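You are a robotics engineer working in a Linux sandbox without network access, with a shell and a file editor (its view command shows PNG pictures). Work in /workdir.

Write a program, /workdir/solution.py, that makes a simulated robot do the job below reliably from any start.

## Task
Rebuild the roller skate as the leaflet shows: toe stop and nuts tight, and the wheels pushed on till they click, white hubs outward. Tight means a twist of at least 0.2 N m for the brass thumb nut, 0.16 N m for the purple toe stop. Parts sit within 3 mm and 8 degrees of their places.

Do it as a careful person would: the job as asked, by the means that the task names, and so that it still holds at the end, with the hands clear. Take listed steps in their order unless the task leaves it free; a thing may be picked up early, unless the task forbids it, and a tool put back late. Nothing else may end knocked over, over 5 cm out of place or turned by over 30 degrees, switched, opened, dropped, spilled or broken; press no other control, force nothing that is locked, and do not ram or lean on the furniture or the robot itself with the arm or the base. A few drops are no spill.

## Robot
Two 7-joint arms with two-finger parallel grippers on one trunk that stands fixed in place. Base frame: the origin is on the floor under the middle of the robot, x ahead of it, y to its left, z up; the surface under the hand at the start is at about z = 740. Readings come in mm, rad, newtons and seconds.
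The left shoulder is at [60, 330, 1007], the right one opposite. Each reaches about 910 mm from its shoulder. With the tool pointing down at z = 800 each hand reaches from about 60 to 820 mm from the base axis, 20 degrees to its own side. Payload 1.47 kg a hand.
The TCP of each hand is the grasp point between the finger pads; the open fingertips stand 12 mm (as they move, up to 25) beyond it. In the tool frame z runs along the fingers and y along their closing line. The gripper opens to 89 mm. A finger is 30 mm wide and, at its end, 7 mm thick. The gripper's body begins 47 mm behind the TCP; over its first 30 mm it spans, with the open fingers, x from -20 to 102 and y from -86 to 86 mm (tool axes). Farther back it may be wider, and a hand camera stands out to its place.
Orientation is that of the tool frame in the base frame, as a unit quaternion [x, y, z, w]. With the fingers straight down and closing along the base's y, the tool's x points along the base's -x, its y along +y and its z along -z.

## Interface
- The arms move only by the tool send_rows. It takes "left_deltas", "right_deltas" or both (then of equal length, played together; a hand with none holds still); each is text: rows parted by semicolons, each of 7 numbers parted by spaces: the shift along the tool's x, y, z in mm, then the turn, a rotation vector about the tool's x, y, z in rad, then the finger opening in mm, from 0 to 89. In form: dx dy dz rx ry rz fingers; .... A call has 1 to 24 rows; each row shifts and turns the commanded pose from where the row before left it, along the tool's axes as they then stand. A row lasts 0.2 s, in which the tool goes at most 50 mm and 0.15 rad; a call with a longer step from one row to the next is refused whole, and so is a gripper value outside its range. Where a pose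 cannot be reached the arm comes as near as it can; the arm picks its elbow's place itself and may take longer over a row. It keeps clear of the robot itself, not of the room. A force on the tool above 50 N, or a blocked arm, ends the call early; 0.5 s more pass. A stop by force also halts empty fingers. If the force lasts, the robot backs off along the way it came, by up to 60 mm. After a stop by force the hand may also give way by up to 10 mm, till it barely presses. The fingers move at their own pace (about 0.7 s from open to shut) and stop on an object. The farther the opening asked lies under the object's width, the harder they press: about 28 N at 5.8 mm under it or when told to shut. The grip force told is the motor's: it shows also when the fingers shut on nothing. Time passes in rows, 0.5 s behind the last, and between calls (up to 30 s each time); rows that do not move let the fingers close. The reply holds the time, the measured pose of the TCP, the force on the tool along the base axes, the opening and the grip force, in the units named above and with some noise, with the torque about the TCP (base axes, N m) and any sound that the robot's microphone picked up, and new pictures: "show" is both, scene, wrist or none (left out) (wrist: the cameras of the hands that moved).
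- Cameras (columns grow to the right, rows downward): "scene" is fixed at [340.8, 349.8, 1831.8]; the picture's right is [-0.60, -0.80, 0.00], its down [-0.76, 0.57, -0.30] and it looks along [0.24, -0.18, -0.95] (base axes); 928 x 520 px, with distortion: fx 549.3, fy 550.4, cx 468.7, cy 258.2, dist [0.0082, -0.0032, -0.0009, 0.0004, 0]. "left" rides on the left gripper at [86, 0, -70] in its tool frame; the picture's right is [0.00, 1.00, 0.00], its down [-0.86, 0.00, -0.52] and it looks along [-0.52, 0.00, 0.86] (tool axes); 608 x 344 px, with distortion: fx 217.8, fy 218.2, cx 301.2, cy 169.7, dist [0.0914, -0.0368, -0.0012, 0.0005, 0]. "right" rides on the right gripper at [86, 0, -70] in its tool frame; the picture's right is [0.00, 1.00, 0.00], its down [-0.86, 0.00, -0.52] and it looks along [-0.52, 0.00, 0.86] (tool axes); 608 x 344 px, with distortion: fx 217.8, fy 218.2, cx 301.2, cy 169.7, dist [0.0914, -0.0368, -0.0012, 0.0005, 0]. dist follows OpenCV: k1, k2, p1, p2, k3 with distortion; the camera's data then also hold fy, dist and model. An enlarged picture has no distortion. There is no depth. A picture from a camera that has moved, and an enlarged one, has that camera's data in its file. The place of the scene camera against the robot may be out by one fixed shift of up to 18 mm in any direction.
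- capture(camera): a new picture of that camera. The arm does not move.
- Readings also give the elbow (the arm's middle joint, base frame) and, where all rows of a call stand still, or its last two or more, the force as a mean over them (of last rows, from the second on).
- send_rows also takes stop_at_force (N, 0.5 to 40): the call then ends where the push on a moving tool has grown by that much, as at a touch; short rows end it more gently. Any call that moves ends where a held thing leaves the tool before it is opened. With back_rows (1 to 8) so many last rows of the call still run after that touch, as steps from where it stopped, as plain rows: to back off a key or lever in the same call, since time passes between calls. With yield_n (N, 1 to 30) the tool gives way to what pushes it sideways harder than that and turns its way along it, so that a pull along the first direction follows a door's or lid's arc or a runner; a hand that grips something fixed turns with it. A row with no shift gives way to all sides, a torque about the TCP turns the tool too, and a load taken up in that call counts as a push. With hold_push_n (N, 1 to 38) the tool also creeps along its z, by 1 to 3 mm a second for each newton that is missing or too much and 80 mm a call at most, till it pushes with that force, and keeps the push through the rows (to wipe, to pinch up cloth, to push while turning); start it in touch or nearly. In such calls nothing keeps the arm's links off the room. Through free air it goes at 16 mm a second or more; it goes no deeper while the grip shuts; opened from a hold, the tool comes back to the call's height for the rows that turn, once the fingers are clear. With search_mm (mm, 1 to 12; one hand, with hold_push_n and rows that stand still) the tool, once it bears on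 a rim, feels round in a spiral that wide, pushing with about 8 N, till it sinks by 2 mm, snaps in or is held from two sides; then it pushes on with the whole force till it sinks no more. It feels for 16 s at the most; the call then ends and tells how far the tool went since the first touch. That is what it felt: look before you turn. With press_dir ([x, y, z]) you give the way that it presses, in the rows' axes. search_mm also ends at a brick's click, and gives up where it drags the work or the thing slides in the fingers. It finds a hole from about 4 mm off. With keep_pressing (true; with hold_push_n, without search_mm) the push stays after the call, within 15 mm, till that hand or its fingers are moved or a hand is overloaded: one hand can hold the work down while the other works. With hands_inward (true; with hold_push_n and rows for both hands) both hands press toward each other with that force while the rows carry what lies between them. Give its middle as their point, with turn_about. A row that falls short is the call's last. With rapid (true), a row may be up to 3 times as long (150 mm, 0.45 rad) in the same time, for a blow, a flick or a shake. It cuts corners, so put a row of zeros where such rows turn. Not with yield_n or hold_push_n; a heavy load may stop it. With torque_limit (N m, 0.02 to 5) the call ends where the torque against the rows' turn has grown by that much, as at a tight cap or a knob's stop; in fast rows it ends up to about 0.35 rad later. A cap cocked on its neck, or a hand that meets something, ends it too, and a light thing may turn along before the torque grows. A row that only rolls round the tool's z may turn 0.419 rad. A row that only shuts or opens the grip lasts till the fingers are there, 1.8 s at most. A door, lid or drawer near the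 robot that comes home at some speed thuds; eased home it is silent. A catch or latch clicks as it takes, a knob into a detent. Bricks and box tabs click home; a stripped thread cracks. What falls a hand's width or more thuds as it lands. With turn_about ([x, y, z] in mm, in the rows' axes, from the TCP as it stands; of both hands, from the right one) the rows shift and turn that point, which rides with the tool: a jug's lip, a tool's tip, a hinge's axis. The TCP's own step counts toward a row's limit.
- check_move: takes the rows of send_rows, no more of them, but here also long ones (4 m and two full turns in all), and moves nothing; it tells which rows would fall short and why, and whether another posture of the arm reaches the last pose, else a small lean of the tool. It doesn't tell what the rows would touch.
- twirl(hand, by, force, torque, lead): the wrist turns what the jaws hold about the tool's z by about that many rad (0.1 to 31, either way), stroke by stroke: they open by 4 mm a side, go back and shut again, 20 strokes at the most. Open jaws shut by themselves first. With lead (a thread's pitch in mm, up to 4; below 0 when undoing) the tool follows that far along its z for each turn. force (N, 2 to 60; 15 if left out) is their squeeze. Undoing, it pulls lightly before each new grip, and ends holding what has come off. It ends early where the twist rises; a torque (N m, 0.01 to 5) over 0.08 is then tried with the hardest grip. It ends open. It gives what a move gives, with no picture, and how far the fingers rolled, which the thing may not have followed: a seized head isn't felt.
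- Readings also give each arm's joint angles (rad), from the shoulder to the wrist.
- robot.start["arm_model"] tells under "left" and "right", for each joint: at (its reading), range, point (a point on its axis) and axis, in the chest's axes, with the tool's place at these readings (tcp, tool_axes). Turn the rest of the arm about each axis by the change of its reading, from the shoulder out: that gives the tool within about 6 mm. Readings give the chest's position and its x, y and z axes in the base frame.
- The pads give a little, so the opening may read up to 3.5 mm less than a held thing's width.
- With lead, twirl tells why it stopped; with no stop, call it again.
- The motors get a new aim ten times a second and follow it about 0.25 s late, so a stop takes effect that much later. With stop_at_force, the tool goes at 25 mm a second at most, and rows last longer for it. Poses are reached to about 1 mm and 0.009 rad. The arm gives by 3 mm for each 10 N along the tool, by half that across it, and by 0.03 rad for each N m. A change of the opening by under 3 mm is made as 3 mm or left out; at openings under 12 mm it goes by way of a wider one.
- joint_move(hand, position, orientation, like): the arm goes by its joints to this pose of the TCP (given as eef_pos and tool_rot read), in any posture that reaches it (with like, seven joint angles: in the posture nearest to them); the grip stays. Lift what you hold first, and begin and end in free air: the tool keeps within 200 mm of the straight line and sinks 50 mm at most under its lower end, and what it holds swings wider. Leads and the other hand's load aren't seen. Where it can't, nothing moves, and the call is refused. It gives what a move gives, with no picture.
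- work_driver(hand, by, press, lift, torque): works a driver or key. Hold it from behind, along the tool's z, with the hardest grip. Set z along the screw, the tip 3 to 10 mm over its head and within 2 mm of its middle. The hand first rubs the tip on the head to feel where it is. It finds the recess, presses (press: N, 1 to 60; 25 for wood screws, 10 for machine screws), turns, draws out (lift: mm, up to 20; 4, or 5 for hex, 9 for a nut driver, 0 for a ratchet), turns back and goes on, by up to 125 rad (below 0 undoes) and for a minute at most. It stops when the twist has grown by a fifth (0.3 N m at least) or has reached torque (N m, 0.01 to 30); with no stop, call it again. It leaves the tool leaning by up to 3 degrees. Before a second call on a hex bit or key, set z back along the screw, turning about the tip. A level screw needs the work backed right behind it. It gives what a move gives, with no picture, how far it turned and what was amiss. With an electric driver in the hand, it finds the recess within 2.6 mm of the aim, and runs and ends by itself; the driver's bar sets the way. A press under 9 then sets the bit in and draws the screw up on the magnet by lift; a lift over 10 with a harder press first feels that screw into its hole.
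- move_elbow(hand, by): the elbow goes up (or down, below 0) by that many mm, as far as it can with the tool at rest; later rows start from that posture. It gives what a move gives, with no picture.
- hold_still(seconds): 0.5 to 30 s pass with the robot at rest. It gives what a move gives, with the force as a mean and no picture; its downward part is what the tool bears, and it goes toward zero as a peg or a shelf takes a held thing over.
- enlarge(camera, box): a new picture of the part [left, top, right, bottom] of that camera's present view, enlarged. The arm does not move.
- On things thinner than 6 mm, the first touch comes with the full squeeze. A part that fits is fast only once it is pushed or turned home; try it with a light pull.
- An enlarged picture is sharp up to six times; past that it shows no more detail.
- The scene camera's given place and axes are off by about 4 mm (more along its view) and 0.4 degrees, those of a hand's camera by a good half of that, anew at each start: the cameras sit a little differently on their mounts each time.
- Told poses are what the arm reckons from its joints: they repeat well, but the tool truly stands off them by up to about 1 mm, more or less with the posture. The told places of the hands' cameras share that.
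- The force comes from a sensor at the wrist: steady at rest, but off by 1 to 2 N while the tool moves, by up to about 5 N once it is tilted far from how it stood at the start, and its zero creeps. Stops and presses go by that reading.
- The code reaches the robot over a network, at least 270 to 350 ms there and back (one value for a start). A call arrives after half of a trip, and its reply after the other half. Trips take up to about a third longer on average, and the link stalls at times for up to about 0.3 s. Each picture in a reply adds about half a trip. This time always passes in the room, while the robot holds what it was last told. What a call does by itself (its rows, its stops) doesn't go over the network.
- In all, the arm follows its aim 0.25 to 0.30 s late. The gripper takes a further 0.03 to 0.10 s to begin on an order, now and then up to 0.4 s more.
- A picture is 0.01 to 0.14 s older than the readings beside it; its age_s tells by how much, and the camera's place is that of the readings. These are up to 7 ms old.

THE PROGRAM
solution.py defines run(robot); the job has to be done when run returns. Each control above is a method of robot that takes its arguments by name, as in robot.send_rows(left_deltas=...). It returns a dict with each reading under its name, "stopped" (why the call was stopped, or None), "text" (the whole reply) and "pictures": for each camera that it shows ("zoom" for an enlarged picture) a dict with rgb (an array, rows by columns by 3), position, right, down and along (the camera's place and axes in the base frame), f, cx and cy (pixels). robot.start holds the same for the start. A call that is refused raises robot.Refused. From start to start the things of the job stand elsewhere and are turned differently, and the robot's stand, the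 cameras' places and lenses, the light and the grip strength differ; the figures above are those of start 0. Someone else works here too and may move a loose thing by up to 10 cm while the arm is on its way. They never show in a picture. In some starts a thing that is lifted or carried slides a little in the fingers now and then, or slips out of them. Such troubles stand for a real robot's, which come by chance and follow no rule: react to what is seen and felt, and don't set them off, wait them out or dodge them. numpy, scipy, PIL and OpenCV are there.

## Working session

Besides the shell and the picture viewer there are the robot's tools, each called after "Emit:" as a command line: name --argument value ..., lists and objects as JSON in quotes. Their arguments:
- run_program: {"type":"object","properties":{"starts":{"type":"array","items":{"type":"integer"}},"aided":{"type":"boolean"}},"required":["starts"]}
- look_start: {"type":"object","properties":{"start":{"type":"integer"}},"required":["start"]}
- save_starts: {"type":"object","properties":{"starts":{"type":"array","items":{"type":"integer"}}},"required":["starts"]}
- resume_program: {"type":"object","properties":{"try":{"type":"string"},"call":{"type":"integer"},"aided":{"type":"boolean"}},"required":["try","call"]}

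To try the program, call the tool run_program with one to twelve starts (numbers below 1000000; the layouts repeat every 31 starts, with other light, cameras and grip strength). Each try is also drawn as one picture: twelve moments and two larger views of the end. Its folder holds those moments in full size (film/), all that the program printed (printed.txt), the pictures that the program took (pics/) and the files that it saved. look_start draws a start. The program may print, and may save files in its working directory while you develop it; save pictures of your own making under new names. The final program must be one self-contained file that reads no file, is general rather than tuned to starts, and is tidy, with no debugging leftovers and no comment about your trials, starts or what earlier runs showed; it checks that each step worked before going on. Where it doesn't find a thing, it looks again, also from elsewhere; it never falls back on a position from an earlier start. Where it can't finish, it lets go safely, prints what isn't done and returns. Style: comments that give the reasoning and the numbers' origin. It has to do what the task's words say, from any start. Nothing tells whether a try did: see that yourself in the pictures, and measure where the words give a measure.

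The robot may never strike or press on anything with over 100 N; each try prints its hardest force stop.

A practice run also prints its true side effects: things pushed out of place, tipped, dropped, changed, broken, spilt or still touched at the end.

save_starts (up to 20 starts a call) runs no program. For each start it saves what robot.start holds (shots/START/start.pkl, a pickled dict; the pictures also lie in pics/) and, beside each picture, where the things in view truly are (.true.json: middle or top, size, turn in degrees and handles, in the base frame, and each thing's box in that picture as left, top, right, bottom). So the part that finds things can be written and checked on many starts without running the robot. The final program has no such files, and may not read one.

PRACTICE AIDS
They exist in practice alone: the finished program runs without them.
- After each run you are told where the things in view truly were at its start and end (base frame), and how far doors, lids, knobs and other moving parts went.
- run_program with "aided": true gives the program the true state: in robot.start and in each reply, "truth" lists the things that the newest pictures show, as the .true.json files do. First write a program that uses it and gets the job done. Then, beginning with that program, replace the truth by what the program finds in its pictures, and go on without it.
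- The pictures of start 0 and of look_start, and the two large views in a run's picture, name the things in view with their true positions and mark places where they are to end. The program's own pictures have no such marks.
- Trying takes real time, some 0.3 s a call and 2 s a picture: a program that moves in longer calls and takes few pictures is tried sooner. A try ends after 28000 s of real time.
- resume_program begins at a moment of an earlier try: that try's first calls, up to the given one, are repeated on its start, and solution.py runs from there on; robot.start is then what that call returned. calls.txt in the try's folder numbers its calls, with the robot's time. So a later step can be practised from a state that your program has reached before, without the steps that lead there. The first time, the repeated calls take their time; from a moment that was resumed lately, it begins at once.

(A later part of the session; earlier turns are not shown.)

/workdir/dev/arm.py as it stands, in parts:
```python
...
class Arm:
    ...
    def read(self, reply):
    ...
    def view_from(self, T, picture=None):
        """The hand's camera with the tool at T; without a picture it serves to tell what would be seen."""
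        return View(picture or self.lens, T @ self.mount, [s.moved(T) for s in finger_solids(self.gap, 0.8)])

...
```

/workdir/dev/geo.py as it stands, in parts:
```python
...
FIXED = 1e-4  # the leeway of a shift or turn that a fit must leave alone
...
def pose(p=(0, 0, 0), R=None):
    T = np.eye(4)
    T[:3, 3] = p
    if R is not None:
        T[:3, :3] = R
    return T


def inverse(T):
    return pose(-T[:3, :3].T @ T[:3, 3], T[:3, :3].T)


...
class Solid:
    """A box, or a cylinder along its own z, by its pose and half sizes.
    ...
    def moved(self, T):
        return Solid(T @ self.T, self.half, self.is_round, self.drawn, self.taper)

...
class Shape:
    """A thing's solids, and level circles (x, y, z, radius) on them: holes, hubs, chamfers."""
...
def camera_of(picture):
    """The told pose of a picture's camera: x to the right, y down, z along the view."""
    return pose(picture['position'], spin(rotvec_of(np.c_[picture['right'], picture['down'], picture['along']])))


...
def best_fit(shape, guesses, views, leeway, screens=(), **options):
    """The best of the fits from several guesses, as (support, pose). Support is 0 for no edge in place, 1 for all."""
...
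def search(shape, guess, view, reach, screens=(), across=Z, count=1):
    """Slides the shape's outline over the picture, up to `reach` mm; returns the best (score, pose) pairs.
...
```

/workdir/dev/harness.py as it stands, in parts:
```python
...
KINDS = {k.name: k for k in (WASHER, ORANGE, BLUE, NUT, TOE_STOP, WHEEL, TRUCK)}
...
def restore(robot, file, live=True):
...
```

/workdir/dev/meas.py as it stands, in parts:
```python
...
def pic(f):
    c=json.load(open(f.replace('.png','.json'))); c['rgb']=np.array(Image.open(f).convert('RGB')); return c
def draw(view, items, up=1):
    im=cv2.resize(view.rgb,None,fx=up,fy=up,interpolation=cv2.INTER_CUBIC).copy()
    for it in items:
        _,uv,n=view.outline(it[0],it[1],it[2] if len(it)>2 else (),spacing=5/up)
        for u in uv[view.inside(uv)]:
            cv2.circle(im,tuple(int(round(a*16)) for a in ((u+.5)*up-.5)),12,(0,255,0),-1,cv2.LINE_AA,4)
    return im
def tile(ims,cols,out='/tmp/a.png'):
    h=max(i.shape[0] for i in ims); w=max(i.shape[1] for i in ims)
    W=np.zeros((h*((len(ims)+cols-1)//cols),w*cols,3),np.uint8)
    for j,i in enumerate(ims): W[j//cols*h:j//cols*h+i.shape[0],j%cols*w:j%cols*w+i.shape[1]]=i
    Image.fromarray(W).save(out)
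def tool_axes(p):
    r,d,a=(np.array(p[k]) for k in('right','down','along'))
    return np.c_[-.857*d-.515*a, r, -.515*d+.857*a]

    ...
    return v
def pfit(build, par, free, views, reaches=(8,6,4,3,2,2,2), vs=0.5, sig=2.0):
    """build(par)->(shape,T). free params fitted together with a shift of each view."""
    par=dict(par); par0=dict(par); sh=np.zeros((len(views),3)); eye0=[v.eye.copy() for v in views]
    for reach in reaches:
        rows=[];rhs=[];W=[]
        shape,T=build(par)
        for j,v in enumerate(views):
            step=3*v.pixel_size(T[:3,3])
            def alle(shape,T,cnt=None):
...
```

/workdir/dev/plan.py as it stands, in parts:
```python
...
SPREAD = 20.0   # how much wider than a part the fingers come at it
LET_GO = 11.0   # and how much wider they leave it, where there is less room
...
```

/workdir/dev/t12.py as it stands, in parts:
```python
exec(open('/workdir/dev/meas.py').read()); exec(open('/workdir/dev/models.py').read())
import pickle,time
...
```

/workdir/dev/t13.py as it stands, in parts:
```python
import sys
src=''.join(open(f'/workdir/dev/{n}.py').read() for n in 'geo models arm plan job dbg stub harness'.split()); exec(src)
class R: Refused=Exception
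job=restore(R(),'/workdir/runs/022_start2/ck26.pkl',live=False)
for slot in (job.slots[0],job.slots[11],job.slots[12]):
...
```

```bash
cd /workdir/dev; cat > t14.py <<'EOF'
import sys,glob,json,re
from PIL import Image
src=''.join(open(f'/workdir/dev/{n}.py').read() for n in 'geo models arm plan job dbg stub harness'.split()); exec(src)
m=open('/workdir/dev/meas.py').read(); exec(m[m.index('def pic'):m.index('def tool_axes')]); exec(m[m.index('def pfit'):])
class R: Refused=Exception
def views(kind):
    out=[]
    for run in ('022_start1','022_start2','022_start3','022_start4'):
        cks=sorted(int(re.findall(r'ck(\d+)',f)[0]) for f in glob.glob(f'/workdir/runs/{run}/ck*.pkl'))
        for i,(a,b) in enumerate(zip(cks,cks[1:])):
            j0=restore(R(),f'/workdir/runs/{run}/ck{a}.pkl',live=False); j1=restore(R(),f'/workdir/runs/{run}/ck{b}.pkl',live=False)
            slot=j1.slots[i]
            if slot.kind is not kind: continue
            fs=[f for f in sorted(glob.glob(f'/workdir/runs/{run}/pics/*_zoom.png')) if a<int(f.split('/')[-1][:3])<=b]
            if len(fs)!=3: continue
            arm=j1.busy; T0=j0.parts[j1.parts.index(slot.part)].T.copy(); T0[2,3]+=750-j0.boards[0 if T0[1,3]>110 else 1][2,3]
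            def V(f,gap):
                p=pic(f); T=camera_of(p)@inverse(arm.told_mount); arm.gap=gap; v=arm.view_from(T,p); v.T=T; return v
            out.append((V(fs[0],kind.width+SPREAD),T0,V(fs[1],kind.width),V(fs[2],kind.width+LET_GO),j1.seat(slot),j1))
    return out
kind=KINDS[sys.argv[1]]; D=views(kind); print(len(D))
vs=[]
for v,T0,vh,vs_,seat,j in D:
    s,T=best_fit(kind.shape,[G for _,G in search(kind.shape,T0,v,8)],[v],(3,3,FIXED,FIXED,FIXED,FIXED))
    v.eye=v.eye-T[:3,3]; v.screens=[s.moved(pose(-T[:3,3])) for s in v.screens]; vs.append(v)
h=kind.height
def build(p):
    return Shape([Solid(pose((0,0,(p['zt']-h/2)/2)),(p['rt'],p['rt'],(p['zt']+h/2)/2),True,True,(p['rt']-p['rb'])/(p['zt']+h/2)+1e-9)],[(0,0,p['zt'],p['rh'])]),pose()
par=dict(rt=kind.width/2,rb=kind.width/2,rh=5.25,zt=h/2)
par=pfit(build,par,['rt','rb','rh'],vs,reaches=(5,4,3,2,2),vs=0.4,sig=1)
crop=lambda im:im[:,130:480]
tile([crop(draw(v,[build(par)])) for v in vs[:5]]+[crop(d[2].rgb) for d in D[:5]]+[crop(d[3].rgb) for d in D[:5]],5)
EOF
for k in "steel washer" "blue cushion" "orange cushion"; do python3 t14.py "$k"; done; grep -h "fingers<take" ../runs/022_start*/printed.txt | sed 's/.* g\([0-9.]*\) .*/\1/' | tr '\n' ' '
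```

```text
4
1
3
37.5 25.7 26.5 22.7 37.6 26.4 26.4 23.2 23.2 14.0 14.0 14.0 38.1 26.5 25.9 23.2 23.2 14.0 13.5 24.0 23.5 26.7 26.7 25.7 25.7 52.9 53.7 52.9 52.9 38.1 26.5 25.7 24.0 24.0 14.0 13.5 14.0 14.0 23.5 23.5 26.7 26.5 26.7 26.7 53.7 52.9 52.9 53.2 Traceback (most recent call last):
  File "/workdir/dev/t14.py", line 30, in <module>
    par=pfit(build,par,['rt','rb','rh'],vs,reaches=(5,4,3,2,2),vs=0.4,sig=1)
  File "<string>", line 17, in pfit
  File "<string>", line 269, in edge_peaks
  File "<string>", line 269, in <genexpr>
cv2.error: OpenCV(4.12.0) /io/opencv/modules/imgproc/src/imgwarp.cpp:1703: error: (-215:Assertion failed) !_map1.empty() in function 'remap'

Traceback (most recent call last):
  File "/workdir/dev/t14.py", line 30, in <module>
    par=pfit(build,par,['rt','rb','rh'],vs,reaches=(5,4,3,2,2),vs=0.4,sig=1)
  File "<string>", line 17, in pfit
  File "<string>", line 269, in edge_peaks
  File "<string>", line 269, in <genexpr>
cv2.error: OpenCV(4.12.0) /io/opencv/modules/imgproc/src/imgwarp.cpp:1703: error: (-215:Assertion failed) !_map1.empty() in function 'remap'

Traceback (most recent call last):
  File "/workdir/dev/t14.py", line 25, in <module>
    v.eye=v.eye-T[:3,3]; v.screens=[s.moved(pose(-T[:3,3])) for s in v.screens]; vs.append(v)
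                ~^^^^^^
TypeError: 'NoneType' object is not subscriptable
```

View /tmp/a.png

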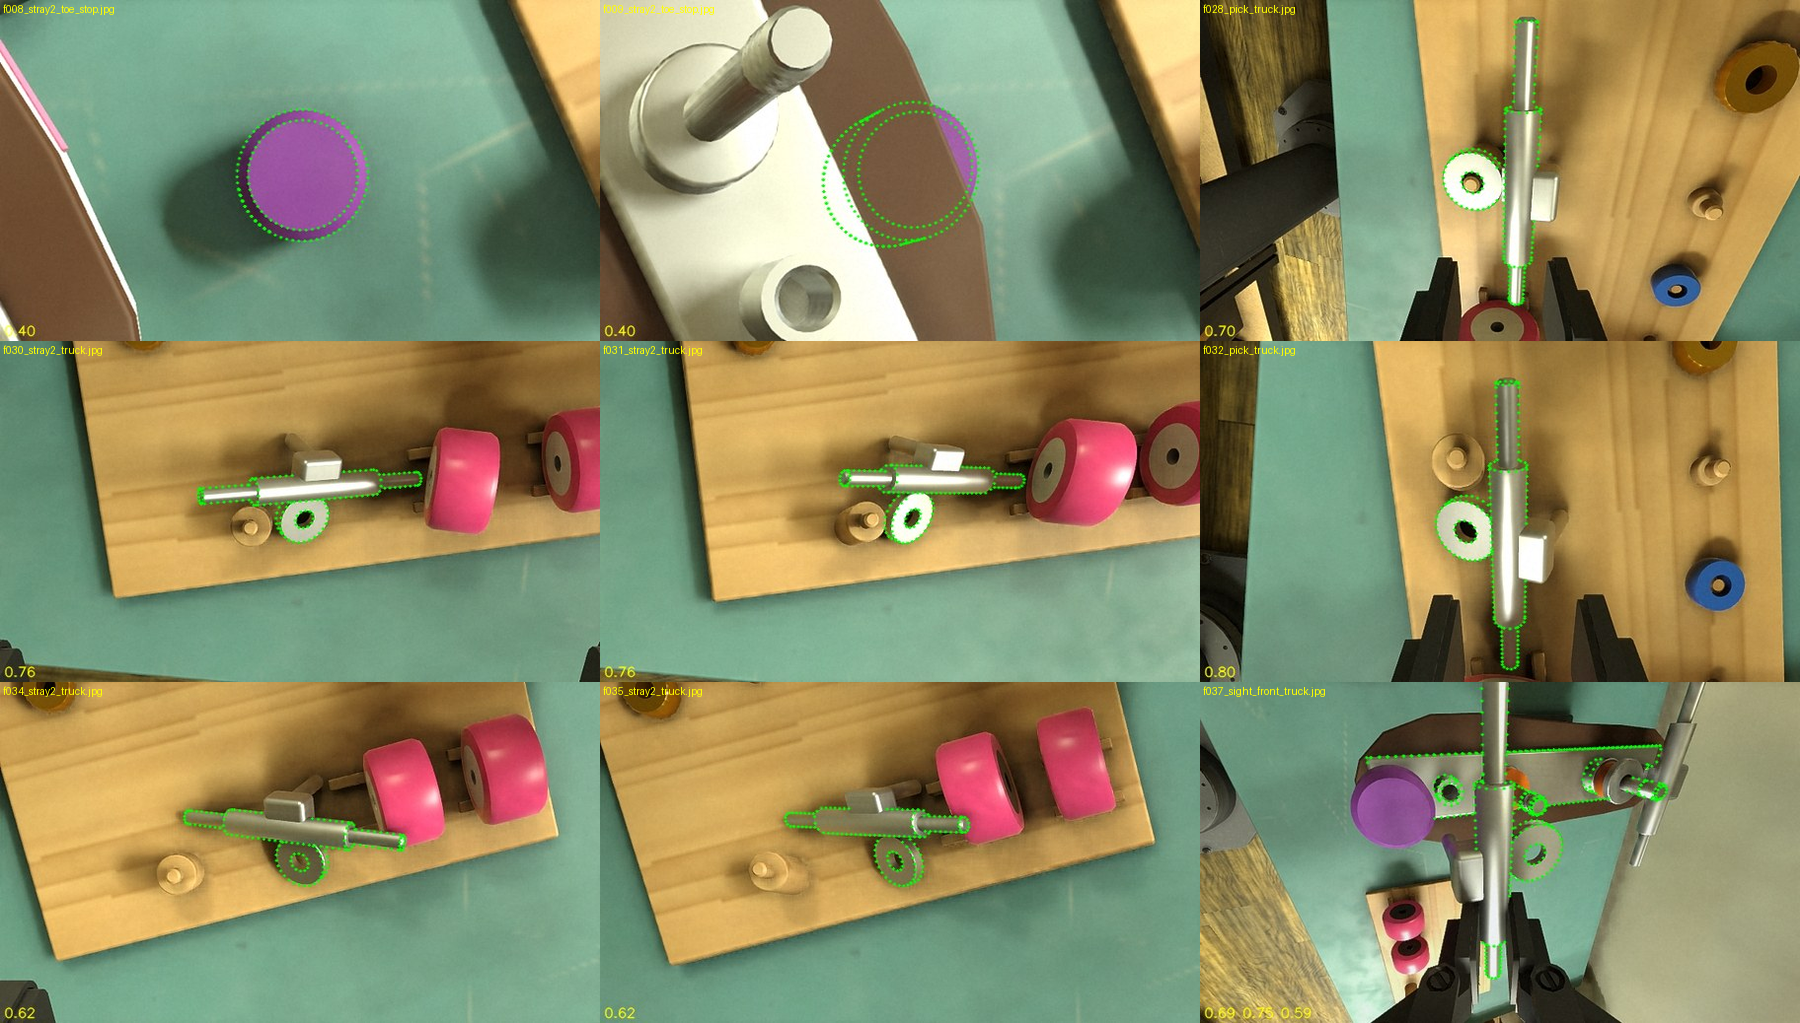

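```bash
cd /workdir/dev; wc -l *.py; cat geo.py
```

```text
   178 arm.py
    36 cal.py
    24 dbg.py
    18 e1.py
    17 e10.py
    38 e2.py
    40 e3.py
    77 e4.py
    13 e5.py
    11 e6.py
    15 e7.py
    15 e8.py
    17 e9.py
    88 ex.py
   364 geo.py
    36 harness.py
   542 job.py
   274 job_old.py
    86 lib0.py
    17 main.py
    71 meas.py
   202 models.py
   196 plan.py
    13 sheet.py
    14 stub.py
    20 t1.py
    14 t11.py
    15 t12.py
    14 t13.py
    32 t14.py
    14 t2.py
    10 t3.py
    10 t4.py
     8 t5.py
    12 t6.py
    14 t7.py
    10 t8.py
    19 t9.py
    16 tri.py
  2610 total
import collections
import functools
import itertools
import math

import cv2
import numpy as np
from scipy.optimize import linear_sum_assignment
from scipy.spatial.transform import Rotation

X, Y, Z = np.eye(3)
rad = math.radians
FIXED = 1e-4  # the leeway of a shift or turn that a fit must leave alone


# ---------------------------------------------------------------- geometry
# A pose is a 4 x 4 matrix; lengths are mm, angles rad.

def unit(v):
    v = np.asarray(v, float)
    return v / np.maximum(np.linalg.norm(v, axis=-1, keepdims=True), 1e-9)


def spin(rotvec):
    return cv2.Rodrigues(np.asarray(rotvec, float))[0]


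def rotvec_of(R):
    return Rotation.from_matrix(R).as_rotvec()


def pose(p=(0, 0, 0), R=None):
    T = np.eye(4)
    T[:3, 3] = p
    if R is not None:
        T[:3, :3] = R
    return T


def inverse(T):
    return pose(-T[:3, :3].T @ T[:3, 3], T[:3, :3].T)


def apply(T, points):
    return np.asarray(points, float) @ T[:3, :3].T + T[:3, 3]


def shifted(T, by):
    return pose(T[:3, 3] + by, T[:3, :3])


def turned(T, rotvec, about):
    """The pose T after a turn about an axis through the point `about`."""
    R = spin(rotvec)
    return pose(about + R @ (T[:3, 3] - about), R @ T[:3, :3])


def frame(axis):
    """Some rotation whose z is `axis`."""
    z = unit(axis)
    y = unit(np.cross(z, X if abs(z[0]) < 0.9 else -Z))
    return np.c_[np.cross(y, z), y, z]


def bearing(v):
    return math.atan2(v[1], v[0])


def wrap(angle):
    return (angle + math.pi) % (2 * math.pi) - math.pi


class Solid:
    """A box, or a cylinder along its own z, by its pose and half sizes.

    A cylinder with a `taper` narrows downward by so many mm a mm; that counts in pictures, not for distances.
    """

    def __init__(self, T, half, is_round, drawn=True, taper=0.0):
        self.T, self.half, self.is_round, self.drawn, self.taper = T, np.array(half, float), is_round, drawn, taper

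    def moved(self, T):
        return Solid(T @ self.T, self.half, self.is_round, self.drawn, self.taper)

    def radius(self, z):
        return self.half[0] - self.taper * (self.half[2] - z)

    def local(self, points):
        return (points - self.T[:3, 3]) @ self.T[:3, :3]

    def distance(self, points):
        q = np.abs(self.local(points))
        if self.is_round:
            q = np.stack([np.hypot(q[..., 0], q[..., 1]), q[..., 2]], -1) - self.half[1:]
        else:
            q = q - self.half
        return np.linalg.norm(np.maximum(q, 0), axis=-1) + np.minimum(q.max(-1), 0)

    def hides(self, eye, points):
        """Which points it hides; it is shrunk a little so as not to hide its own outline."""
        o, d, half = self.local(eye), self.local(points) - self.local(eye), self.half - 0.15
        d[np.abs(d) < 1e-9] = 1e-9
        a, b = (-half - o) / d, (half - o) / d
        enter, leave = np.minimum(a, b).max(1), np.maximum(a, b).min(1)
        if self.is_round:
            dd = d[:, 0] ** 2 + d[:, 1] ** 2
            mid = -(d[:, :2] @ o[:2]) / dd
            chord = np.sqrt(np.maximum(mid ** 2 - (o[:2] @ o[:2] - half[0] ** 2) / dd, 0))
            enter, leave = np.maximum(enter, mid - chord), np.minimum(leave, mid + chord)
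        hit = (enter < leave) & (enter < 1) & (leave > 0)
        if self.taper:
            x, y, z = (o + np.linspace(enter, np.minimum(leave, 1), 9)[..., None] * d).T
            hit &= (np.hypot(x, y) < self.radius(z) - 0.15).any(1)
        return hit

    def edges(self, eye, step):
        """Its rims and outline as seen from `eye`: a list of (points, tangents)."""
        c, R, h = self.T[:3, 3], self.T[:3, :3], self.half
        if self.is_round:
            ends = [(c + z * R[:, 2], self.radius(z)) for z in (-h[2], h[2])]
            found = [circle(end, R, radius, step) for end, radius in ends]
            e = self.local(eye)
            cosine = self.radius(e[2]) / max(math.hypot(e[0], e[1]), 1e-9)
            if abs(cosine) < 0.95:
                for a in (bearing(e) - math.acos(cosine), bearing(e) + math.acos(cosine)):
                    out = R[:, 0] * math.cos(a) + R[:, 1] * math.sin(a)
                    found.append(line(*(end + radius * out for end, radius in ends), step))
            return found
        arms = (R * h).T
        return [line(mid - arms[i], mid + arms[i], step) for i in range(3)
                for mid in (c + s * arms[i - 1] + t * arms[i - 2] for s in (-1, 1) for t in (-1, 1))]


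def rod(radius, start, end, drawn=True):
    start, end = np.array(start, float), np.array(end, float)
    return Solid(pose((start + end) / 2, frame(end - start)),
                 [radius, radius, np.linalg.norm(end - start) / 2], True, drawn)


def post(radius, z0, z1, x=0.0, y=0.0, drawn=True):
    return rod(radius, (x, y, z0), (x, y, z1), drawn)


def box(xs, ys, zs, drawn=True):
    spans = np.array([xs, ys, zs], float)
    return Solid(pose(spans.mean(1)), np.abs(spans[:, 1] - spans[:, 0]) / 2, False, drawn)


def circle(centre, R, radius, step):
    a = np.linspace(0, 2 * math.pi, max(12, int(2 * math.pi * radius / step)), endpoint=False)[:, None]
    return (centre + radius * (np.cos(a) * R[:, 0] + np.sin(a) * R[:, 1]),
            np.cos(a) * R[:, 1] - np.sin(a) * R[:, 0])


def line(a, b, step):
    n = max(1, int(np.linalg.norm(b - a) / step))
    return a + (np.arange(n)[:, None] + 0.5) / n * (b - a), np.tile(unit(b - a), (n, 1))


def skin(solids, step):
    """Points spread over the surfaces of solids, their edges included."""
    points = []
    for s in solids:
        axes = [np.linspace(-h, h, max(2, math.ceil(2 * h / step) + 1)) for h in s.half]
        grid = np.stack(np.meshgrid(*axes), -1).reshape(-1, 3)
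        grid = grid[(np.abs(grid) > s.half - 1e-6).any(1)]
        if s.is_round:  # squeeze the square section into a round one
            grid[:, :2] = unit(grid[:, :2]) * np.abs(grid[:, :2]).max(1, keepdims=True)
        points.append(apply(s.T, grid))
    return np.concatenate(points)


class Shape:
    """A thing's solids, and level circles (x, y, z, radius) on them: holes, hubs, chamfers."""

    def __init__(self, solids, circles=()):
        self.solids, self.circles = list(solids), list(circles)

    def placed(self, T):
        return [s.moved(T) for s in self.solids]

    def edges(self, T, eye, step, screens=()):
        """Points and tangents of the edges that `eye` sees with the thing at T, past the solids `screens`."""
        solids = self.placed(T)
        found = [e for s in solids if s.drawn for e in s.edges(eye, step)]
        found += [circle(apply(T, c[:3]), T[:3, :3], c[3], step) for c in self.circles]
        points, tangents = (np.concatenate(part) for part in zip(*found))
        seen = np.ones(len(points), bool)
        for s in solids + list(screens):
            seen &= ~s.hides(eye, points)
        return points[seen], tangents[seen]


# ---------------------------------------------------------------- pictures

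def camera_of(picture):
    """The told pose of a picture's camera: x to the right, y down, z along the view."""
    return pose(picture['position'], spin(rotvec_of(np.c_[picture['right'], picture['down'], picture['along']])))


class View:
    """A picture with its camera; `screens` are solids known to stand in it (the fingers)."""

    def __init__(self, picture, camera=None, screens=()):
        camera = camera_of(picture) if camera is None else camera
        self.rgb, self.eye, self.axes = np.asarray(picture['rgb']), camera[:3, 3], camera[:3, :3].T
        self.f = np.array([picture['f'], picture.get('fy', picture['f'])])
        self.centre = np.array([picture['cx'], picture['cy']])
        self.dist = np.array(picture.get('dist', np.zeros(5)), float)
        self.size = np.array(self.rgb.shape[1::-1])
        self.screens = list(screens)

    def project(self, points):
        v = (np.asarray(points, float) - self.eye) @ self.axes.T
        depth = np.maximum(v[..., 2], 1.0)
        x, y = v[..., 0] / depth, v[..., 1] / depth
        k1, k2, p1, p2, _ = self.dist
        r2 = np.minimum(x * x + y * y, 3.0)  # the lens model folds back beyond the picture's corners
        k = 1 + k1 * r2 + k2 * r2 * r2
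        u = np.stack([x * k + 2 * p1 * x * y + p2 * (r2 + 2 * x * x),
                      y * k + 2 * p2 * x * y + p1 * (r2 + 2 * y * y)], -1)
        return u * self.f + self.centre

    def inside(self, uv, margin=1):
        return ((uv >= margin) & (uv <= self.size - 1 - margin)).all(-1)

    def ray(self, uv):
        aim = (np.asarray(uv, float) - self.centre) / self.f
        v = aim.copy()
        for _ in range(12):  # undo the distortion by iteration
            d = np.concatenate([v, np.ones(v.shape[:-1] + (1,))], -1) @ self.axes
            v = v + aim - (self.project(self.eye + 100 * d) - self.centre) / self.f
        return unit(d)

    def on_level(self, uv, z):
        d = self.ray(uv)
        return self.eye + d * (z - self.eye[2]) / np.minimum(d[..., 2:], -1e-3)

    def pixel_size(self, point):
        return max((point - self.eye) @ self.axes[2], 20.0) / self.f[0]

    def slopes(self):
        """Each colour's slope along columns and rows, in units of the picture's own grain."""
        image = cv2.GaussianBlur(np.log(self.rgb.astype(np.float32) + 30), (0, 0), 0.9)
        gx, gy = cv2.Sobel(image, -1, 1, 0), cv2.Sobel(image, -1, 0, 1)
        grain = np.float32(np.clip(np.percentile(np.sqrt((gx ** 2 + gy ** 2).sum(2)), 35), 0.03, 0.09))
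        return gx / grain, gy / grain

    def directions(self):
        """The direction of the edge at each pixel, as a vector at twice its angle: an edge has no front or back."""
        gx, gy = self.slopes
        xx, yy, xy = (gx * gx).sum(2), (gy * gy).sum(2), (gx * gy).sum(2)
        return cv2.GaussianBlur(np.dstack([xx - yy, 2 * xy]) / (xx + yy + 4)[..., None], (0, 0), 1.2)

    def outline(self, shape, T, screens=(), spacing=3.0):
        """The shape's visible edges: their points in space and in the picture, and their normals there."""
        step = spacing * self.pixel_size(T[:3, 3])
        points, tangents = shape.edges(T, self.eye, step, self.screens + list(screens))
        uv = self.project(points)
        along = unit(self.project(points + 0.05 * tangents) - uv)
        return points, uv, np.c_[-along[:, 1], along[:, 0]]

    def edge_peaks(self, uv, normals, reach):
        """Where edges cross each normal within `reach` pixels, and how clear they are (0 to 1)."""
        offsets = np.arange(-reach - 1, reach + 1.1, 0.5)
        at = (uv[:, None] + offsets[:, None] * normals[:, None]).astype(np.float32)
        gx, gy = (cv2.remap(g, at[..., 0], at[..., 1], cv2.INTER_LINEAR) for g in self.slopes)
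        nx, ny = normals[:, 0, None, None], normals[:, 1, None, None]
        across = np.linalg.norm(gx * nx + gy * ny, axis=2)
        lengthwise = np.linalg.norm(gx * ny - gy * nx, axis=2)
        before, here, after = across[:, :-4], across[:, 2:-2], across[:, 4:]
        peak = (here >= across[:, 1:-3]) & (here > across[:, 3:-1])
        between = np.clip((after - before) / np.maximum(2 * (2 * here - before - after), 1e-6), -0.5, 0.5)
        excess = np.maximum(here - 1.5 * lengthwise[:, 2:-2] - 0.7, 0)
        return offsets[2:-2] + between, peak * excess / (excess + 1.5)


def edge_misfits(view, shape, T, screens, reach):
    """For each edge point of the shape, the likeliest edge of the picture within `reach` pixels."""
    points, uv, normals = view.outline(shape, T, screens)
    keep = view.inside(uv, 3)
    points, uv, normals = points[keep], uv[keep], normals[keep]
    if not len(points):
        return points, normals, np.zeros(0), np.zeros(0)
    offsets, clear = view.edge_peaks(uv, normals, math.ceil(reach))
    weights = clear * np.exp(-2 * (offsets / reach) ** 2)
    best = np.arange(len(uv)), weights.argmax(1)
    return points, normals, offsets[best], weights[best]


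def fit(shape, guess, views, leeway, screens=(), reach=8.0, axes=None):
    """Pulls the shape's edges onto those of the pictures and returns its pose.

    leeway: how far the guess may be off, as three shifts and three turns along `axes` (else the base's).
    """
    basis = np.kron(np.eye(2), np.eye(3) if axes is None else axes)
    stiffness = basis @ np.diag(1 / np.square(leeway)) @ basis.T
    T = guess
    for reach in np.r_[np.geomspace(reach, 2.5, 6), 2.5, 2.5]:
        lhs = stiffness.copy()
        rhs = -stiffness @ np.r_[T[:3, 3] - guess[:3, 3], rotvec_of(T[:3, :3] @ guess[:3, :3].T)]
        for view in views:
            points, normals, offsets, weights = edge_misfits(view, shape, T, screens, reach)
            uv = view.project(points)
            push = np.stack([((view.project(points + 0.01 * a) - uv) * normals).sum(1) / 0.01 for a in (X, Y, Z)], 1)
            J = np.c_[push, np.cross(points - T[:3, 3], push)]
            weights = weights / 8  # neighbouring points share their errors
            lhs += J.T @ (J * weights[:, None])
            rhs += J.T @ (weights * offsets)
        step = np.linalg.solve(lhs, rhs)
        T = shifted(turned(T, step[3:], T[:3, 3]), step[:3])
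    return T


def best_fit(shape, guesses, views, leeway, screens=(), **options):
    """The best of the fits from several guesses, as (support, pose). Support is 0 for no edge in place, 1 for all."""
    best, most = (0.0, None), -np.inf
    for guess in guesses:
        T = fit(shape, guess, views, leeway, screens, **options)
        weights = np.concatenate([edge_misfits(view, shape, T, screens, 2.5)[3] for view in views])
        evidence = (weights - 0.25).sum()  # the sum, so that a pose gains nothing by showing fewer edges
        if evidence > most:
            best, most = (float(weights.sum() / max(len(weights), 40)), T), evidence
    return best


def search(shape, guess, view, reach, screens=(), across=Z, count=1):
    """Slides the shape's outline over the picture, up to `reach` mm; returns the best (score, pose) pairs.

    The poses are shifted in the plane whose normal is `across`. Edges score by their direction alone,
    so that clutter averages out and faint steel edges count like strong ones.
    """
    _, uv, normals = view.outline(shape, guess, screens, 2.0)
    if len(uv) < 12:
        return []
    span = int(min(reach / view.pixel_size(guess[:3, 3]), 400)) + 1
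    low = np.floor(uv.min(0)).astype(int)
    size = np.ceil(uv.max(0)).astype(int) - low + 1
    if size.max() > 1500:
        return []
    template = np.zeros((size[1], size[0], 2), np.float32)
    cells = np.rint(uv - low).astype(int)
    np.add.at(template, (cells[:, 1], cells[:, 0]),
              np.c_[normals[:, 0] ** 2 - normals[:, 1] ** 2, 2 * normals[:, 0] * normals[:, 1]] / len(uv))
    move = np.float32([[1, 0, span - low[0]], [0, 1, span - low[1]]])
    scores = cv2.matchTemplate(cv2.warpAffine(view.directions, move, tuple(int(n) for n in size + 2 * span)),
                               template, cv2.TM_CCORR)
    found, middle = [], view.project(guess[:3, 3])
    for _ in range(count):
        _, score, _, at = cv2.minMaxLoc(scores)
        d = view.ray(middle + at - span)
        found.append((score, pose(view.eye + d * ((guess[:3, 3] - view.eye) @ across) / (d @ across), guess[:3, :3])))
        cv2.circle(scores, at, max(3, int(3 / view.pixel_size(guess[:3, 3]))), -1.0, -1)
    return found


def recognise(shape, guesses, views, reach, leeway, count=1, wanted=lambda T: True):
    """The best fit among the `wanted` poses that searches in the first view turn up, as (support, pose)."""
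    found = sorted((f for G in guesses for f in search(shape, G, views[0], reach, count=count)), key=lambda f: -f[0])
    likeliest = itertools.islice((T for _, T in found if wanted(T)), 12)
    # A thing's outline changes with its place in the picture, so search once more from close by.
    return best_fit(shape, [G for T in likeliest for _, G in search(shape, T, views[0], 6)], views, leeway)
```

```bash
cd /workdir/dev; cat models.py
```

```text
# ---------------------------------------------------------------- the kit
# Sizes are those of the kit's parts, measured with the hand cameras.

TABLE_Z = 740.0     # the task's height of the top; every grip and fit measures its own heights
PLATE_HEIGHT = 160.0
BOARD_THICKNESS = 10.0

# Skate frame: the middle of the plate's top between the kingpins, x toward the heel, z up.
KINGPIN_X = {'front': -42.0, 'rear': 42.0}
SEAT_TOP, KINGPIN_TOP = 8.0, 58.0
STUD_X, BOSS_TOP, STUD_TOP = -111.0, 14.0, 26.0


def skate_shape():
    solids = [box((-121, 103), (-19.6, 19.6), (-3, 0)),
              post(10.7, 0, BOSS_TOP - 0.4, STUD_X), post(4, BOSS_TOP, STUD_TOP - 1.3, STUD_X),
              post(3, BOSS_TOP, STUD_TOP, STUD_X, drawn=False),
              # sole, boot and stand matter only as things to keep clear of
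              box((-130, 122), (-46, 46), (-75, -4), False), box((-30, 122), (-46, 46), (-160, -75), False)]
    circles = [(STUD_X, 0, STUD_TOP, 3.0)]
    for x in KINGPIN_X.values():
        cup = x + math.copysign(36, x)
        solids += [post(12.2, 0, SEAT_TOP - 0.5, x), post(4.55, SEAT_TOP, 46, x),
                   post(4.87, 46, KINGPIN_TOP - 1.3, x), post(4, 46, KINGPIN_TOP, x, drawn=False),
                   post(8, 0, 13.8, cup)]
        circles += [(x, 0, KINGPIN_TOP, 4.0), (cup, 0, 13.8, 5.7)]
    return Shape(solids, circles)


SKATE = skate_shape()


class Kind:
    """One sort of part. `width` is what the fingers span; `face` is a radius on which its colour shows.

    `ups` are the directions in its own frame that can point up as it lies about, the handiest first.
    """

    def __init__(self, name, shape, width, height, colour, face, ups=(Z, X)):
        self.name, self.shape, self.width, self.height = name, shape, width, height
        self.colour, self.face, self.ups = colour, face, unit(ups)
        self.skin = skin(shape.solids, 6)

    def lying(self, up, at, yaw=0.0):
        """Its pose at rest on a level top at the point `at`."""
        return pose(at - (self.skin @ up).min() * Z, spin(yaw * Z) @ frame(up).T)

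    def lies(self, at):
        """All its poses at rest there, close enough together that one of them fits."""
        yaws = np.radians(np.arange(0, 360, 6))
        return [self.lying(up, at, yaw) for up in self.ups for yaw in (yaws if self is TRUCK or abs(up[2]) < 1 else [0])]


def ring(name, radius, hole, height, colour):
    shape = Shape([post(radius, -height / 2, height / 2)], [(0, 0, s * height / 2, hole) for s in (-1, 1)])
    return Kind(name, shape, 2 * radius, height, colour, (radius + hole) / 2)


# Round parts have their origin in the middle and z along the hole: up on the skate, or outward for a wheel.
WASHER = ring('steel washer', 13.3, 5.2, 5.0, 'steel')
ORANGE = ring('orange cushion', 12.2, 5.25, 12.0, 'orange')
BLUE = ring('blue cushion', 12.25, 5.25, 11.0, 'blue')
NUT = Kind('brass thumb nut', Shape([post(13.3, -4.5, 4.5), post(12.3, -5.5, 5.5, drawn=False)],  # knurl, flat faces
                                    [(0, 0, z, r) for z in (-5.5, 5.5) for r in (5.3, 12.35)]), 26.0, 11.0, 'brass', 9.0)
TOE_STOP = Kind('toe stop', Shape([post(19, -4, 12.6), post(15.8, 0, 15.5, drawn=False),  # rubber, chamfer, cone
                                   Solid(pose((0, 0, -9.75)), (19, 19, 5.75), True, taper=0.7)],
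                                  [(0, 0, 15.5, 15.8), (0, 0, -15.5, 5.0)]),
                38.0, 31.0, 'purple', 12.0, (Z, X, -Z))
WHEEL = Kind('wheel', Shape([post(26.55, -12, 12), post(24.55, -15, 15, drawn=False)],  # tread, sides
                            [(0, 0, z, r) for z in (-15, 15) for r in (24.55, 16.6)] + [(0, 0, -15, 5.3)]),
             54.0, 30.0, 'pink', 21.0, (X, Z, -Z))

# Truck frame: the middle of its ring, x toward the pivot, y along the axle.
AXLE_X, AXLE_Z, TUBE_END, AXLE_END = 24.0, 12.0, 35.5, 63.3
WHEEL_SEAT = 36.0
TRUCK = Kind('truck', Shape([post(14.58, -3, 3),
                             rod(6.9, (AXLE_X, -TUBE_END, AXLE_Z), (AXLE_X, TUBE_END, AXLE_Z)),
                             rod(3.8, (AXLE_X, -AXLE_END, AXLE_Z), (AXLE_X, AXLE_END, AXLE_Z)),
                             box((22, 41), (-11, 11), (-2, 14), False), box((13, 24), (-8, 8), (-3, 4), False),
                             post(4, -27, 0, 36, drawn=False)], [(0, 0, s, 5.45) for s in (-3, 3)]),
             14.0, 6.0, 'steel', 10.0,
             # off its stand it rests on pivot, ring and one axle end, or on its block, or upside down
             ((0.39, 0.43, 0.81), (0.39, -0.43, 0.81), -X, (0.38, 0, -0.92)))


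def board_layout(side):
    """The parts on a board and the board itself, from its top under the blue cushion, x away from the wheels.

    side: +1 where the nut lies toward +y, -1 for the mirror image. Washers and the truck stand on raised pegs.
    """
    parts = [(kind, pose((0, side * y, z))) for kind, y, z in
             ((WASHER, -110, 10.5), (ORANGE, -55, 6), (BLUE, 0, 5.5), (WASHER, 55, 10.5), (NUT, 113, 5.5))]
    parts.append((TRUCK, pose((-117, side * 68, 27.2))))
    parts += [(WHEEL, pose((-105, side * y, 30), frame(side * Y))) for y in (-113, -45)]
    solids = [box((-148, 38.5), (side * -143, side * 153), (-BOARD_THICKNESS, 0))]
    pegs = ((7, 8, 0, -110), (4, 17, 0, -110), (4, 12, 0, -55), (4, 12, 0, 0), (7, 8, 0, 55), (4, 17, 0, 55),
            (11, 24, -117, 68), (4, 35, -117, 68))
    solids += [post(radius, 0, top, x, side * y, drawn=False) for radius, top, x, y in pegs]
    solids += [box((x - 2.5, x + 2.5), (side * y - 21, side * y + 21), (0, 6), False)  # the wheels' rails
               for x in (-120, -90) for y in (-113, -45)]
    return parts, Shape(solids)


# ---------------------------------------------------------------- the hand
# Tool frame. The figures are the task's, with the outline filled in from pictures of the hand.

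OPEN = 89.0


def fingertip(gap):
    """How far the fingertips stand beyond the TCP: they swing on 55 mm links, from 12 mm (open) to 25."""
    return math.sqrt(55 ** 2 - (gap / 2 - 9) ** 2) - 30


def finger_solids(gap, pad=0.0):
    g, tip = gap / 2, fingertip(gap)
    return [box((-half - pad, half + pad), (s * (g + y0 - pad), s * (g + y1 + pad)), (tip + z0, tip + z1 + pad))
            for s in (-1, 1) for half, y0, y1, z0, z1 in
            ((15, 0, 7.5, -38, 0), (15, 5, 14, -42, -12), (12, 2, 25, -57, -36), (10, 10, 52, -100, -52))]


HAND_BODY = [box((-20, 20), (-45, 45), (-77, -47)), box((-32, 32), (-50, 50), (-135, -77)),
             post(44, -290, -135), box((-62, -30), (-18, 18), (-118, -72)),
             box((72, 103), (-15, 15), (-98, -64)), rod(7, (30, 0, -120), (86, 0, -80))]


def pads_shape(gap):
    """The fingertips as the hand's own camera sees them: a rubber pad on a plate."""
    g, tip = gap / 2, fingertip(gap)
    return Shape([box((-15, 15), (s * (g + y0), s * (g + y1)), (tip - 70, tip + z1))
                  for s in (-1, 1) for y0, y1, z1 in ((0, 2, -1.0), (2.2, 7.6, -0.15))])


# ---------------------------------------------------------------- finding things

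# Hue from and to (degrees), saturation from and to, brightness from and to.
COLOURS = {'pink': (325, 363, 0.45, 1, 0.15, 1), 'purple': (268, 322, 0.3, 1, 0.1, 1),
           'blue': (195, 250, 0.3, 1, 0.1, 1), 'orange': (12, 30, 0.7, 1, 0.25, 1),
           'brass': (31, 62, 0.72, 1, 0.1, 1), 'steel': (0, 360, 0, 0.52, 0.15, 1),
           'wood': (26, 46, 0.4, 0.85, 0.2, 1)}


def has_colour(rgb, name):
    hsv = cv2.cvtColor(np.atleast_2d(rgb).reshape(1, -1, 3).astype(np.float32) / 255, cv2.COLOR_RGB2HSV)
    h, s, v = hsv[0].T
    h0, h1, s0, s1, v0, v1 = COLOURS[name]
    return (((h - h0) % 360 <= h1 - h0) & (s >= s0) & (s <= s1) & (v >= v0) & (v <= v1)).reshape(np.shape(rgb)[:-1])


def colours_at(view, points):
    """The picture's colours where these points are; black outside it."""
    uv = view.project(points).astype(np.float32)
    flat = uv.reshape(-1, uv.shape[-2], 2) if uv.ndim > 2 else uv[None]
    return cv2.remap(view.rgb, flat[..., 0], flat[..., 1], cv2.INTER_LINEAR).reshape(uv.shape[:-1] + (3,))


def blobs(view, colour, z, least, most):
    """Patches of a colour whose area at the height z lies between the two (mm²): their middles at that height."""
    mask = cv2.morphologyEx(has_colour(view.rgb, colour).astype(np.uint8), cv2.MORPH_CLOSE, np.ones((3, 3)))
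    _, _, stats, middles = cv2.connectedComponentsWithStats(mask)
    found = [(stat[cv2.CC_STAT_AREA], view.on_level(uv, z)) for stat, uv in zip(stats[1:], middles[1:]) if stat[4] > 4]
    found = [(area * view.pixel_size(p) ** 2, p) for area, p in found if np.hypot(*p[:2]) < 1150]
    return [p for area, p in sorted(found, key=lambda f: -f[0]) if least < area < most]


def spot_boards(view):
    """Boards in a picture as (score, pose, side): from each blue patch, the turn that puts the rest in place."""
    z = TABLE_Z + BOARD_THICKNESS
    yaws = np.radians(np.arange(0, 360, 2))
    turns = Rotation.from_rotvec(yaws[:, None] * Z).as_matrix()
    patch = np.array([(x, y, 0) for x in (-8, 0, 8) for y in (-8, 0, 8)])
    signs = [('pink', 0.25, patch + (-105, -113, 35)), ('pink', 0.25, patch + (-105, -45, 35)),
             ('orange', 0.25, patch + (0, -55, 12)),
             ('wood', 0.25, np.array([(x, y, 0) for x in (-45, 28) for y in (-125, -60, 20, 85, 140)]))]
    found = []
    for blue in blobs(view, 'blue', z + BLUE.height, 150, 900)[:8]:
        origin = np.r_[blue[:2], z]
        for side in (-1, 1):
            score = sum(weight * has_colour(colours_at(view, origin + (points * (1, side, 1)) @ turns.transpose(0, 2, 1)),
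                                            colour).mean(1) for colour, weight, points in signs)
            score = sum(np.roll(score, k) for k in range(-2, 3)) / 5
            found.append((float(score.max()), pose(origin, turns[score.argmax()]), side))
    return sorted((f for f in found if f[0] > 0.55), key=lambda f: -f[0])


def shows_colour(view, kind, T):
    points = circle(T[:3, 3], frame(T[:3, 3] - view.eye), kind.face, 1)[0]
    return has_colour(colours_at(view, points), kind.colour).mean() > 0.3


def white_side_out(view, T):
    """A wheel's pose with z toward its white hub, if the camera sees enough of one side to tell."""
    side = math.copysign(1, (view.eye - T[:3, 3]) @ T[:3, 2])
    face = T[:3, 3] + side * WHEEL.height / 2 * T[:3, 2]
    if side * unit(view.eye - face) @ T[:3, 2] < 0.2:
        return T
    hub, tyre = (np.median(colours_at(view, circle(face, T[:3, :3], r, 1)[0]), 0) for r in (12, WHEEL.face))
    print('  hub', side, round(side * unit(view.eye - face) @ T[:3, 2], 2), hub, tyre)  #D
    is_white = hub[1] > 0.5 * tyre[0]  # a white hub is about as green as the pink beside it is red, a black one a fifth
    return T if is_white == (side > 0) else T @ pose(R=spin(math.pi * X))
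```

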